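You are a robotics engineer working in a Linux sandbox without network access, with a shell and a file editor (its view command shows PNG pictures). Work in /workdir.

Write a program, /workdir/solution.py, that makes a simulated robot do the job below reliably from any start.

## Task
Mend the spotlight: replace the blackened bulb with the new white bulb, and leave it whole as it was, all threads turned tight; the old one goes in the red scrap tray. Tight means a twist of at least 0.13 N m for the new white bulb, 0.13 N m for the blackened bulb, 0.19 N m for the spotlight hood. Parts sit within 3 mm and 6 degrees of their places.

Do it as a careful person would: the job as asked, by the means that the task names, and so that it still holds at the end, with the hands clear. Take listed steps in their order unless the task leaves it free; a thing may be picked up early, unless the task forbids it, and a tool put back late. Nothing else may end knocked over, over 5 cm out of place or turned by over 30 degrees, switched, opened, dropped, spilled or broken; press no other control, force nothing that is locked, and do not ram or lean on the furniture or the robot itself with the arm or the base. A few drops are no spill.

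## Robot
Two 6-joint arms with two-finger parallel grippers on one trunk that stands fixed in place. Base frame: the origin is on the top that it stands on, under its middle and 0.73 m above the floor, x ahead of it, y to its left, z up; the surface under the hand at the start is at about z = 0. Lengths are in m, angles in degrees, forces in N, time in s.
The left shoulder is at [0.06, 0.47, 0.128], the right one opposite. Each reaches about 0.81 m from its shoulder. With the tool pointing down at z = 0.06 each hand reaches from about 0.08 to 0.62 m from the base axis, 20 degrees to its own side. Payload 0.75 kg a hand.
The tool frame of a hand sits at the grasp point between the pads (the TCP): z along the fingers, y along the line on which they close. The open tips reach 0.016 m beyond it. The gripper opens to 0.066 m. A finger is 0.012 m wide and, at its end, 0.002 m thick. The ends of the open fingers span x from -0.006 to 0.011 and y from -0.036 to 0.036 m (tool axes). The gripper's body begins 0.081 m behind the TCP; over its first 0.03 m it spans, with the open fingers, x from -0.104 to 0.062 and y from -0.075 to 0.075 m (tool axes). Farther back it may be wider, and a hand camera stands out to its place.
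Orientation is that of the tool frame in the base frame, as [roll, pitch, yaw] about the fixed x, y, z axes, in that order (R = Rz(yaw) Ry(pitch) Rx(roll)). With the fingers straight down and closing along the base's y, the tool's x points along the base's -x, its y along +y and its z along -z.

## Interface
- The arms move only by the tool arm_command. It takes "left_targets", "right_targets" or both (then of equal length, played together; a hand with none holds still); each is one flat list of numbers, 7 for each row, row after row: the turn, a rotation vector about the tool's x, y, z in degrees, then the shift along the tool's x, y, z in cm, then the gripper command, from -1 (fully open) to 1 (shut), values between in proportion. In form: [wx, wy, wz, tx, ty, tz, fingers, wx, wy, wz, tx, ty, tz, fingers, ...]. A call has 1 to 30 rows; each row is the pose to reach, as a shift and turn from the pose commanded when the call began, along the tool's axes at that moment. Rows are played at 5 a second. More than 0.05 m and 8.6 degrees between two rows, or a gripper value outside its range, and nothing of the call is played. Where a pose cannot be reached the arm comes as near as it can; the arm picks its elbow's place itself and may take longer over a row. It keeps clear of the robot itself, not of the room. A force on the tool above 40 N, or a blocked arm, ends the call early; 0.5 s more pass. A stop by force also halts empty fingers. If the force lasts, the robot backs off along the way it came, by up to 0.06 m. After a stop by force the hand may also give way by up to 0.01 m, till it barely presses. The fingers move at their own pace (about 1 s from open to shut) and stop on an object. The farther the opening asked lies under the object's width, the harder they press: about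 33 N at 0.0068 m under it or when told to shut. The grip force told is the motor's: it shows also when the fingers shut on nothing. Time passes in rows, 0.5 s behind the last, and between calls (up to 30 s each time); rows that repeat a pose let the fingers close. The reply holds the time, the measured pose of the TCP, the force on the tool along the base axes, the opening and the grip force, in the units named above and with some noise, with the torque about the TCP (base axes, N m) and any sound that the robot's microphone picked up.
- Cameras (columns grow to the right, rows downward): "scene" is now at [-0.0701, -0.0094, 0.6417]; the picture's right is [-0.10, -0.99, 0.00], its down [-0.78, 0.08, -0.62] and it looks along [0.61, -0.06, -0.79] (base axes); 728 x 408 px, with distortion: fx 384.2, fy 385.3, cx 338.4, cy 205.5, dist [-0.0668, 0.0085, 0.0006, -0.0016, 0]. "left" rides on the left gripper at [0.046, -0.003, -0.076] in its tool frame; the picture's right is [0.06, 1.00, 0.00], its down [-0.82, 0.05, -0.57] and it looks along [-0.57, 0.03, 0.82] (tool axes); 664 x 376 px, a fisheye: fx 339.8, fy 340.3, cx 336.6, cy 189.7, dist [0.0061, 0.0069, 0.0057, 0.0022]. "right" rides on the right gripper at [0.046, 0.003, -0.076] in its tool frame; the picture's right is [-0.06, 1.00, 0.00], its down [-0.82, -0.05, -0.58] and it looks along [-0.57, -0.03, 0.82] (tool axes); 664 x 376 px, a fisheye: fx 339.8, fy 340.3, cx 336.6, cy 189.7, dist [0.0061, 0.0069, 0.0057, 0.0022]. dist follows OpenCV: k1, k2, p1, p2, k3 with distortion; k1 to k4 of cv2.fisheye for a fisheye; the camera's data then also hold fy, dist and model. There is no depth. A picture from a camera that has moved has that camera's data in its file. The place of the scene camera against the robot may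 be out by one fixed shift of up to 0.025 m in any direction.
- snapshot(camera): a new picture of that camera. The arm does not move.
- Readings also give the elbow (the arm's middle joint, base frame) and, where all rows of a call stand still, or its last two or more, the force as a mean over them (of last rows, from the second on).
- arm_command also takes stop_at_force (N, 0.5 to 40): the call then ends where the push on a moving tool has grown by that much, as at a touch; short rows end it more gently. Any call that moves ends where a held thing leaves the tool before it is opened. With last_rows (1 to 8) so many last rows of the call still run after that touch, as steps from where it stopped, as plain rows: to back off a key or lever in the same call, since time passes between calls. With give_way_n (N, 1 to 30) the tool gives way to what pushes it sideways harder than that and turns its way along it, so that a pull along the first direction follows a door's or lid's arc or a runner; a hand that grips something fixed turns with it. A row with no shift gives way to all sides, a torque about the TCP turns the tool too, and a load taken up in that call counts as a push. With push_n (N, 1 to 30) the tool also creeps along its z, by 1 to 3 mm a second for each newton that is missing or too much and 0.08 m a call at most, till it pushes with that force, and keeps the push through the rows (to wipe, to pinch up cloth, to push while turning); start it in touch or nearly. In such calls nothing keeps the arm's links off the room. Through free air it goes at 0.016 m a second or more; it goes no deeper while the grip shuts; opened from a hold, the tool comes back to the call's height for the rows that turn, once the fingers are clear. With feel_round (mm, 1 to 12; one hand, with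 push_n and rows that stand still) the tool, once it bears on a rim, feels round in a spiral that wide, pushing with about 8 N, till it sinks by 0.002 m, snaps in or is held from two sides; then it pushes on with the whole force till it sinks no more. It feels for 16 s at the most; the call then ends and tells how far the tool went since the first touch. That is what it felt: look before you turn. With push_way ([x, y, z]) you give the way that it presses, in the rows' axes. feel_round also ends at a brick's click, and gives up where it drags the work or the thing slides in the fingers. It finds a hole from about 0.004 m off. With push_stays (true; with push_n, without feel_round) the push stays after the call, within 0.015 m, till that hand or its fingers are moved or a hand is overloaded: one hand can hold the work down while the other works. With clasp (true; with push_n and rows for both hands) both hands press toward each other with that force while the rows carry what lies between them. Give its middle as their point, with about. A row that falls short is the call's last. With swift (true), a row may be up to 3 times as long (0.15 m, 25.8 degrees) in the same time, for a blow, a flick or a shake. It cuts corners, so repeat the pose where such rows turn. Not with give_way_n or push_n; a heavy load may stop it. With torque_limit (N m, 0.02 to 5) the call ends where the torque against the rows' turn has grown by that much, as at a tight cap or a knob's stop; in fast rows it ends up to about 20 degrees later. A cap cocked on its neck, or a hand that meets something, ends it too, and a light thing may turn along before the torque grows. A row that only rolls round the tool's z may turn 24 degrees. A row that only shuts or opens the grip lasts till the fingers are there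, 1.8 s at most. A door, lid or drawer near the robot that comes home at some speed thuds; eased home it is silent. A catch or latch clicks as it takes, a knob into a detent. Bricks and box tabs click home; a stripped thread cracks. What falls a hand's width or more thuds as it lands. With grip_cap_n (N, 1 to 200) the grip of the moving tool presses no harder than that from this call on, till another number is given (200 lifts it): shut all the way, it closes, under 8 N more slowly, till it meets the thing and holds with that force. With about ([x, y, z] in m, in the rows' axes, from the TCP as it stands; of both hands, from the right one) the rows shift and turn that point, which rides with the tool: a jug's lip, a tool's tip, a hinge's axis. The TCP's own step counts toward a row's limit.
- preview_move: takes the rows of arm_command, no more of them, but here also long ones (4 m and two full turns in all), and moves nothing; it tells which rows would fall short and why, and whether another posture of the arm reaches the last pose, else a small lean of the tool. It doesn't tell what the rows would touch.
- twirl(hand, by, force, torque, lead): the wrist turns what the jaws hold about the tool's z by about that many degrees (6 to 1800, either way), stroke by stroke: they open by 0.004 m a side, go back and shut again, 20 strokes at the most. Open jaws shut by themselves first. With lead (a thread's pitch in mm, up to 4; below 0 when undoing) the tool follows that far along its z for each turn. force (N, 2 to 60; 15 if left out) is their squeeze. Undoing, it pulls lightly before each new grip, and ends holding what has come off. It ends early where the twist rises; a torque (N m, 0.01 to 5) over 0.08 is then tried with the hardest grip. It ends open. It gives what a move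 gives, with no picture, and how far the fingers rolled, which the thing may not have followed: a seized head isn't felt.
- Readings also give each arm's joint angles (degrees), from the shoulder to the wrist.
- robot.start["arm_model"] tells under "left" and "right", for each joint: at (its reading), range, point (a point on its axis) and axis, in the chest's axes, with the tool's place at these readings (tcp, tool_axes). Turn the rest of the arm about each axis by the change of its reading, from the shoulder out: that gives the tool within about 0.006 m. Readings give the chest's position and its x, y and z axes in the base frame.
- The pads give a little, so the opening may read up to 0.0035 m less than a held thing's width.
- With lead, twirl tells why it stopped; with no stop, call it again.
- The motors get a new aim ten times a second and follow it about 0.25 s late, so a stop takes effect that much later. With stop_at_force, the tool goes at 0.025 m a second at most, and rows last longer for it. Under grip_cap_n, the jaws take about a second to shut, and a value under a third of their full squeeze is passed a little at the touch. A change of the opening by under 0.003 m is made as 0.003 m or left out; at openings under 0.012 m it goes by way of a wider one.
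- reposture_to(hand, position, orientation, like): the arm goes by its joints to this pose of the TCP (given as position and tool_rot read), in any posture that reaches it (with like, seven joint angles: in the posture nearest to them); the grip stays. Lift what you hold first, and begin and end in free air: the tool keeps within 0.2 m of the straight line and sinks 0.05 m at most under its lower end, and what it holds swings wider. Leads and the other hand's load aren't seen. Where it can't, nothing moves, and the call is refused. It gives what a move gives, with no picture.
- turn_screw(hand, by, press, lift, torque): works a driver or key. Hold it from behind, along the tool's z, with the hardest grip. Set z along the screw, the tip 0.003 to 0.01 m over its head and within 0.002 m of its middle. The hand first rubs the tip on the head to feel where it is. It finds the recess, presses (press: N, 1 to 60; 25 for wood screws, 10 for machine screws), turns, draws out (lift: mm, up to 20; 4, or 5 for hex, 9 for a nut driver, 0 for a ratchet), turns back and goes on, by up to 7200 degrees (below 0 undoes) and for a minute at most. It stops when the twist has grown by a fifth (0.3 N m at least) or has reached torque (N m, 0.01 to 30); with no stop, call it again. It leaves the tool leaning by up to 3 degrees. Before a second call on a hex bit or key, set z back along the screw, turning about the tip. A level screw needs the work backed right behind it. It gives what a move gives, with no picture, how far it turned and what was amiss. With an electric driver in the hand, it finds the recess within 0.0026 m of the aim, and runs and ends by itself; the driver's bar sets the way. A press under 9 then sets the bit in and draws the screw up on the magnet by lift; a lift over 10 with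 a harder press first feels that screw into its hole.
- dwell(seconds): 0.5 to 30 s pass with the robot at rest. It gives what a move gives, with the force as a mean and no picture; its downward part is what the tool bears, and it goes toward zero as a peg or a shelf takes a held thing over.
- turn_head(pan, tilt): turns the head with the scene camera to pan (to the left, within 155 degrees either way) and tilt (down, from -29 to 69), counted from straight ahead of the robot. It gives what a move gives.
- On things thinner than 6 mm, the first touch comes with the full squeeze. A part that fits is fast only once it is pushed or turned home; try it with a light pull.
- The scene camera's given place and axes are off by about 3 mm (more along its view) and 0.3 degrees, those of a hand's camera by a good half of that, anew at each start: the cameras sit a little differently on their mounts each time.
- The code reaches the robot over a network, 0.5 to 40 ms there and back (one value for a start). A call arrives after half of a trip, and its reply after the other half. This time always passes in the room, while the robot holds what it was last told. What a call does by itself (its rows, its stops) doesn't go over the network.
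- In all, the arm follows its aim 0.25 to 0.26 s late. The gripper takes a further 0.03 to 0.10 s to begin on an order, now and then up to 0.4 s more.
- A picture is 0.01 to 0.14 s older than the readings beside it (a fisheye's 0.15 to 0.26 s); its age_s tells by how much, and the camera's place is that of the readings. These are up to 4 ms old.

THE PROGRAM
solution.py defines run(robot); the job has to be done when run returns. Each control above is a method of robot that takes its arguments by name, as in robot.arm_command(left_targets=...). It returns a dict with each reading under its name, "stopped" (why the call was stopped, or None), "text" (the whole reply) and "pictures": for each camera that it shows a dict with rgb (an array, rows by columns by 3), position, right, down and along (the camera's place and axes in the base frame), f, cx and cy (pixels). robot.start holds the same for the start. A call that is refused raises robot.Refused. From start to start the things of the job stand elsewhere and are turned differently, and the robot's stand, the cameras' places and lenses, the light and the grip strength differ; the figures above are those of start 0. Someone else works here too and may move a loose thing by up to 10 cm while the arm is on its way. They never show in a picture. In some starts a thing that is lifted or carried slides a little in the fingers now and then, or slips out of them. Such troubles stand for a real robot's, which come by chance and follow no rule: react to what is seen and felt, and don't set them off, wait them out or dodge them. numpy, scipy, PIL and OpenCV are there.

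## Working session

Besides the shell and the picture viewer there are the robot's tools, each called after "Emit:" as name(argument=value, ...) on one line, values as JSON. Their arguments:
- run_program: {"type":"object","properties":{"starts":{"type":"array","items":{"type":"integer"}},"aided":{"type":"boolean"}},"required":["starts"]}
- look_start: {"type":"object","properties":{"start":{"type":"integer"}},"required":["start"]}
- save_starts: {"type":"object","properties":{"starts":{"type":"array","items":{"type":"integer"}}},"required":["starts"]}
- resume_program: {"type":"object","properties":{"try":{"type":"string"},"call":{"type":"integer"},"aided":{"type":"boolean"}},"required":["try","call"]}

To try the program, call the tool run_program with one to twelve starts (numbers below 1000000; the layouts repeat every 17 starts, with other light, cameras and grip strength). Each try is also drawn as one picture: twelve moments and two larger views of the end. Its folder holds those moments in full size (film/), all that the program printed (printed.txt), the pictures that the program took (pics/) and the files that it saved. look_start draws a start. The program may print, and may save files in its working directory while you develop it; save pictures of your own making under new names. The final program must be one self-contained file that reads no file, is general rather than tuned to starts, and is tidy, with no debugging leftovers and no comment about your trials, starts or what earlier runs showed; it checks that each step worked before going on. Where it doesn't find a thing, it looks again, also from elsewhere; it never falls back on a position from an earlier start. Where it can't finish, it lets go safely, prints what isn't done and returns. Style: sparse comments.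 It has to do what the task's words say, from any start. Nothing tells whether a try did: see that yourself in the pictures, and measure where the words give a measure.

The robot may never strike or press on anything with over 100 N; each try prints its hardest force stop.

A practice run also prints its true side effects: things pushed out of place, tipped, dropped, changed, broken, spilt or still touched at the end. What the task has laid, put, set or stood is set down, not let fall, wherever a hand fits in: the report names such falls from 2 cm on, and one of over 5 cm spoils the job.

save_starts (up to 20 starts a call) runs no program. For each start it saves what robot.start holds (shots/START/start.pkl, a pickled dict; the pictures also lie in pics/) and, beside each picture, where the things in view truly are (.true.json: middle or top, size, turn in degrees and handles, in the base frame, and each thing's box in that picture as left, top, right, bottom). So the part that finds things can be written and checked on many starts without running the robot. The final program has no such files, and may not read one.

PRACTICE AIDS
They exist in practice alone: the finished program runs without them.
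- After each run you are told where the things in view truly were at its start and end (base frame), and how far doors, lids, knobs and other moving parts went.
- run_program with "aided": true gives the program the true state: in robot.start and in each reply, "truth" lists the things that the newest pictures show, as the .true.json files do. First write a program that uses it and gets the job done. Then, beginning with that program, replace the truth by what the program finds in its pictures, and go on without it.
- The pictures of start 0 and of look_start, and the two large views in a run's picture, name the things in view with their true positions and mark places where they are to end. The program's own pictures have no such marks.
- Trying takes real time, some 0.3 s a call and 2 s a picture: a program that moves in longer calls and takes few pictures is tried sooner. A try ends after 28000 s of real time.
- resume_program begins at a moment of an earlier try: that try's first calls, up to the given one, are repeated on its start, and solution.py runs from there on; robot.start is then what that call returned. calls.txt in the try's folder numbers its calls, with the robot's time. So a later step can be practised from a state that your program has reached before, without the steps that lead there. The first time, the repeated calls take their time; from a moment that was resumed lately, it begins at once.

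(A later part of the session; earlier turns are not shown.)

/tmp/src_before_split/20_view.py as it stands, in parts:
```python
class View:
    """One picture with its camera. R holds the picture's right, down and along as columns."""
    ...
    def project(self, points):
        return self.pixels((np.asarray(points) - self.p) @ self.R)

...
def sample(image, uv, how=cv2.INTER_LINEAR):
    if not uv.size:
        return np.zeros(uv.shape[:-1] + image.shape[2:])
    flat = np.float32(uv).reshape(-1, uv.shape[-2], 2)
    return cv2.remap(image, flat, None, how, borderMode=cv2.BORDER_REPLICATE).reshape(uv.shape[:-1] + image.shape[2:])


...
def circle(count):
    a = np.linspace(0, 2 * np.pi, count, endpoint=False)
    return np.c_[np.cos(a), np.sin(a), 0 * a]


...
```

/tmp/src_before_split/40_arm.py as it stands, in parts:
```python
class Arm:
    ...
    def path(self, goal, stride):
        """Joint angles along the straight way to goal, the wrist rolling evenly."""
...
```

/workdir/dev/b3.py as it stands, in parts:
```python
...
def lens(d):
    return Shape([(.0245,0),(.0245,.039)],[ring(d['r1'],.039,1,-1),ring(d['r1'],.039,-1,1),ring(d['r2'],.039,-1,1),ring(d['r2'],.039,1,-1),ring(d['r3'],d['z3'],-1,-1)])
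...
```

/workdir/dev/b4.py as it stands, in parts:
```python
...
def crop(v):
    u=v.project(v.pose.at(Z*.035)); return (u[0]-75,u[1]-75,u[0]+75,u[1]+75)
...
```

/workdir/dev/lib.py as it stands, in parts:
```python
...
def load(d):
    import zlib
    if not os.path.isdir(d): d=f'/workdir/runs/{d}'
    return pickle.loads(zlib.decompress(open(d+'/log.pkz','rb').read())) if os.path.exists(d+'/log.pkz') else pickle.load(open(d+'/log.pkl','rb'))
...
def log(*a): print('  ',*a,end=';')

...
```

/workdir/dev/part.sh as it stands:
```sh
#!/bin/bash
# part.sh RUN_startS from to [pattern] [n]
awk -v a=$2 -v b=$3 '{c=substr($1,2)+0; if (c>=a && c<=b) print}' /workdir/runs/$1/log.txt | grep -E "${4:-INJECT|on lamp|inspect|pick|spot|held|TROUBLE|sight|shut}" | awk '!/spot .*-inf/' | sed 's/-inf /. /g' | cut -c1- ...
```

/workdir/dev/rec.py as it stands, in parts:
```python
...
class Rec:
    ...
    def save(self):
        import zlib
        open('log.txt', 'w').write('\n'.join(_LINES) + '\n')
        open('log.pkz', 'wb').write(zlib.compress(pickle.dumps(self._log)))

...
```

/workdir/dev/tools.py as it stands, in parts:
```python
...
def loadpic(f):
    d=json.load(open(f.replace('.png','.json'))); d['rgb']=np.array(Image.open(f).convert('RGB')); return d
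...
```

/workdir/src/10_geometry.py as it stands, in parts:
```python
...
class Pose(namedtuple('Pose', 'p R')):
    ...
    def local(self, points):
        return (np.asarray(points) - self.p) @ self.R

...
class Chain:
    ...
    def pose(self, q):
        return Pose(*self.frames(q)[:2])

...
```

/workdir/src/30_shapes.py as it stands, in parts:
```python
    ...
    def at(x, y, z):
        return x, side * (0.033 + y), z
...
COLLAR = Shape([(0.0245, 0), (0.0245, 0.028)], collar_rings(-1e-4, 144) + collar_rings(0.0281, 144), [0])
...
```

View /workdir/pics/a.png

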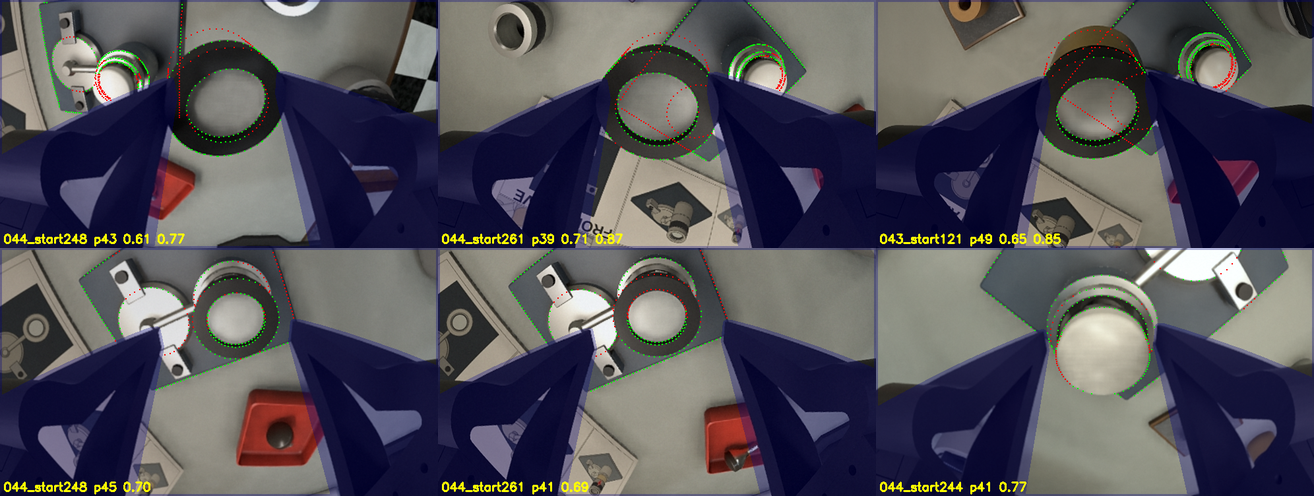

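```bash
cd /workdir; cd dev; cat > k3.py <<'E'
from lib import *
def views(pat,first=36):
    for d in sorted(glob.glob('/workdir/runs/0[3-9]*_start*')):
        run=os.path.basename(d)
        if int(run[:3])<first or not os.path.exists(d+'/log.pkz'): continue
        L=load(run); fs=sorted([f for f in glob.glob(d+'/pics/*.png') if int(os.path.basename(f).split('_')[0])>0],key=lambda f:int(os.path.basename(f).split('_')[0]))
        for l in open(d+'/log.txt'):
            if pat in l:
                c=int(l.split()[0][1:]); pic=int(l.split()[1][1:]); notes=L[c][2]['notes']; n=dict(notes[::-1])
                v=View(loadpic(fs[pic])); v.p,v.R=n['view']['p'],n['view']['R']; v.clear=np.float32(np.unpackbits(n['fit']['clear'])[:v.tone.size].reshape(v.tone.shape))
                yield run,pic,v,Pose(*n['fit']['pose']),n['fit']['score']
def brass(view,pose):
    out=circle(48)[circle(48)@pose.local(view.p)>COLLAR.radius+0.008]
    uv=view.project(pose.at(np.vstack([out*COLLAR.radius+Z*z for z in (0.006,0.012,0.018)])))
    warmth=np.float32((view.rgb[...,0]+4.0)/(view.rgb[...,2]+4.0))
    seen=sample(warmth,uv[sample(view.clear,uv)>0.5])/np.median(warmth)
    return len(seen),np.median(seen) if len(seen) else 0
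if __name__=='__main__':
    R=sorted((brass(v,p)[::-1],run,pic) for run,pic,v,p,s in views('held lens on',37))
    print(len(R),min(r[0][1] for r in R))
    for r in R[:9]+R[-1:]: print('%.2f %d'%r[0],*r[1:])
E
python k3.py; cd ..; dev/part.sh 044_start299 115 230 'inspect|TROUBLE|on lamp' 14 | cut -c1-110; dev/part.sh 044_start210 320 560 'inspect|TROUBLE|sight|shut' 22 | cut -c1-110
```

```text
118 30
0.88 33 044_start261 39
0.95 39 039_start75 17
0.99 36 044_start248 43
1.00 36 039_start76 16
1.02 36 044_start248 44
1.02 33 044_start261 40
1.12 30 043_start2017 41
1.12 33 043_start113 41
1.17 33 044_start227 43
1.66 42 043_start121 52
c120 p15 t164 TROUBLE take off the lens and collar the lens on its collar has slipped out of the fingers set_a
c130 p17 t182 on lamp [lens on its collar] [0.7611 0.5104 0.2223]
c134 p18 t186 inspect lens on its collar 0.6861 [ 0.316 -0.092  0.047] -28.8 22.24
c134 p18 t186 TROUBLE take off the lens and collar the lens has come off its collar set_aside:1411 find:1097 p
c145 p20 t206 on lamp [collar lens] [0.7546 0.4907 0.5209 0.2487]
c154 p22 t227 inspect lens 0.1639 [0.395 0.016 0.041] 133.1 5.491
c161 p23 t241 inspect lens 0.109 [0.38  0.027 0.042] -0.8689 4.813
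c167 p24 t253 inspect lens 0.1746 [ 0.269 -0.03   0.019] -96.47 16.38
c172 p25 t259 inspect lens 0.1424 [ 0.268 -0.031  0.014] -141.4 5.878
c177 p26 t264 inspect lens 0.1339 [ 0.395 -0.083  0.028] -144.7 2.819
c182 p27 t269 inspect lens 0.1613 [ 0.39  -0.108  0.041] -88.69 18.75
c187 p28 t275 inspect lens 0.1307 [ 0.265 -0.199  0.027] 101.3 4.955
c192 p29 t280 inspect lens 0.1451 [ 0.259 -0.199  0.022] -35.93 1.082
c192 p29 t280 TROUBLE take off the lens and collar the lens is not in sight set_aside:1411 find:1100
c332 p38 t461 sight lens on its collar 0.8009 [ 264.6 -319.3    2.9] [ 0.214 -0.45  -0.57 ] 0.003741
c337 p39 t466 sight lens on its collar 0.7542 [ 265.1 -319.2    2. ] [ 0.521  0.072 -0.847] 0.01161
c342 p39 t471 shut lens on its collar 0.0478 [ 1.5  0.9 -0.3] [0.134 0.435 0.737]
c343 p39 t474 TROUBLE put the collar and lens back the right arm was stopped: stopped in row 8 (right hand): t
c359 p42 t500 inspect lens on its collar 0.7313 [ 0.263 -0.307  0.04 ] 97.68 13.93
c359 p42 t500 TROUBLE put the collar and lens back the lens has come off its collar mount:1509 slip_over:1518 
c374 p45 t525 inspect lens 0.8935 [ 0.263 -0.302  0.061] 98.29 14.04
c379 p46 t531 sight lens 0.8224 [ 262.4 -308.6   28.4] [-1.3  0.9 -1.3] 14.34
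c389 p47 t540 sight lens 0.8535 [ 263.  -308.5   27.8] [ 0.595  0.109 -0.617] 14.38
c390 p47 t541 shut lens 0.0476 [1.4 2.2 5.1] [-0.344  0.918 -0.591]
c410 p49 t565 inspect lens 0.8606 [ 0.291 -0.442  0.036] -116.8 0.05878
c415 p50 t572 inspect collar 0.5396 [ 0.265 -0.303  0.022] -115.6 27.76
c420 p51 t577 inspect collar 0.6904 [ 0.262 -0.305  0.029] -140.5 26.2
c425 p52 t584 sight collar 0.5846 [ 268.1 -299.5    2.1] [-4.8 -3.7 -8.6] 16.03
c429 p53 t588 sight collar 0.6145 [ 266.6 -299.5    0.2] [-1.6 -0.  -2. ] 14.31
c433 p53 t592 TROUBLE put the collar and lens back the right arm was stopped: stopped in row 1 (right hand): t
c441 p54 t604 TROUBLE put the collar and lens back the collar cannot be taken mount:1509 slip_over:1518 fetch:
c453 p57 t627 inspect collar 0.6331 [ 0.263 -0.304  0.035] 5.755 0.104
c458 p58 t634 sight collar 0.5458 [ 263.4 -303.8    2.3] [ 0.6  0.1 -1.2] 0.002577
c461 p59 t637 sight collar 0.4589 [ 263.7 -303.9    1. ] [ 0.3 -0.2 -1.2] 0.01698
c470 p59 t645 shut collar 0.0472 [-1.4 -0.8 -1. ] [-0.4 -0.6  1.3]
c506 p63 t686 sight lens 0.7997 [ 291.1 -442.8    3.1] [ 0.5 -0.3 -1.1] 0.001149
```

```bash
cd /workdir
cd dev; python fits.py 044_start210:51 044_start210:57 044_start210:59 cols=3 scale=1; python - <<'E'
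from PIL import Image
im=Image.open('/workdir/pics/a.png'); W=Image.new('RGB',(1320,440))
for i in range(3): W.paste(im.crop((664*i+222,20,664*i+482,280)).resize((440,440),Image.LANCZOS),(440*i,0))
W.save('/workdir/pics/a.png')
E
```

```text
(no output)
```

View /workdir/pics/a.png

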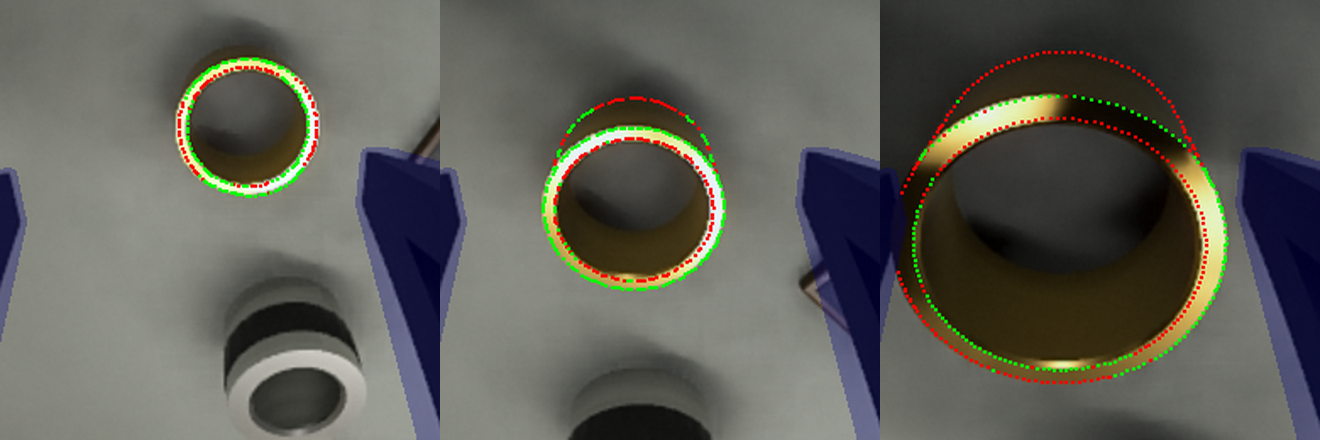

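```bash
cd /workdir && wc -l src/*.py && ls dev versions && ls runs | tail -15
```

```text
  151 src/10_geometry.py
  231 src/20_view.py
  188 src/30_shapes.py
  120 src/35_survey.py
  207 src/40_arm.py
  700 src/50_job.py
 1597 total
dev:
a1.py
a2.py
a3.py
a4.py
a5.py
arm0.py
b1.py
b2.py
b3.py
b4.py
b5.py
b6.py
b7.py
base.py
c1.py
c2.py
c3.py
c4.py
c5.py
cam.py
d1.py
d2.py
d3.py
d4.py
e1.py
e2.py
e3.py
e4.py
e5.py
e6.py
e7.py
e8.py
e9.py
ed.py
f1.py
f2.py
f3.py
f4.py
findtest.py
fit0.py
fits.py
g1.py
g2.py
g3.py
g4.py
h1.py
hooddrop.py
inject.py
k1.py
k2.py
k3.py
layouts.pkl
lensdrop.py
lib.py
mkresume.py
mont.py
moved.py
part.sh
pp.sh
rec.py
replay.py
shift.py
state.py
sum.sh
tools.py
v.py
x1.py
x2.py
x3.py
x4.py
x5.py

versions:
final_v1.py
final_v2.py
043_start62
043_start69
043_start79
044_start210
044_start214
044_start227
044_start231
044_start244
044_start248
044_start261
044_start265
044_start282
044_start299
044_start316
044_start333
```

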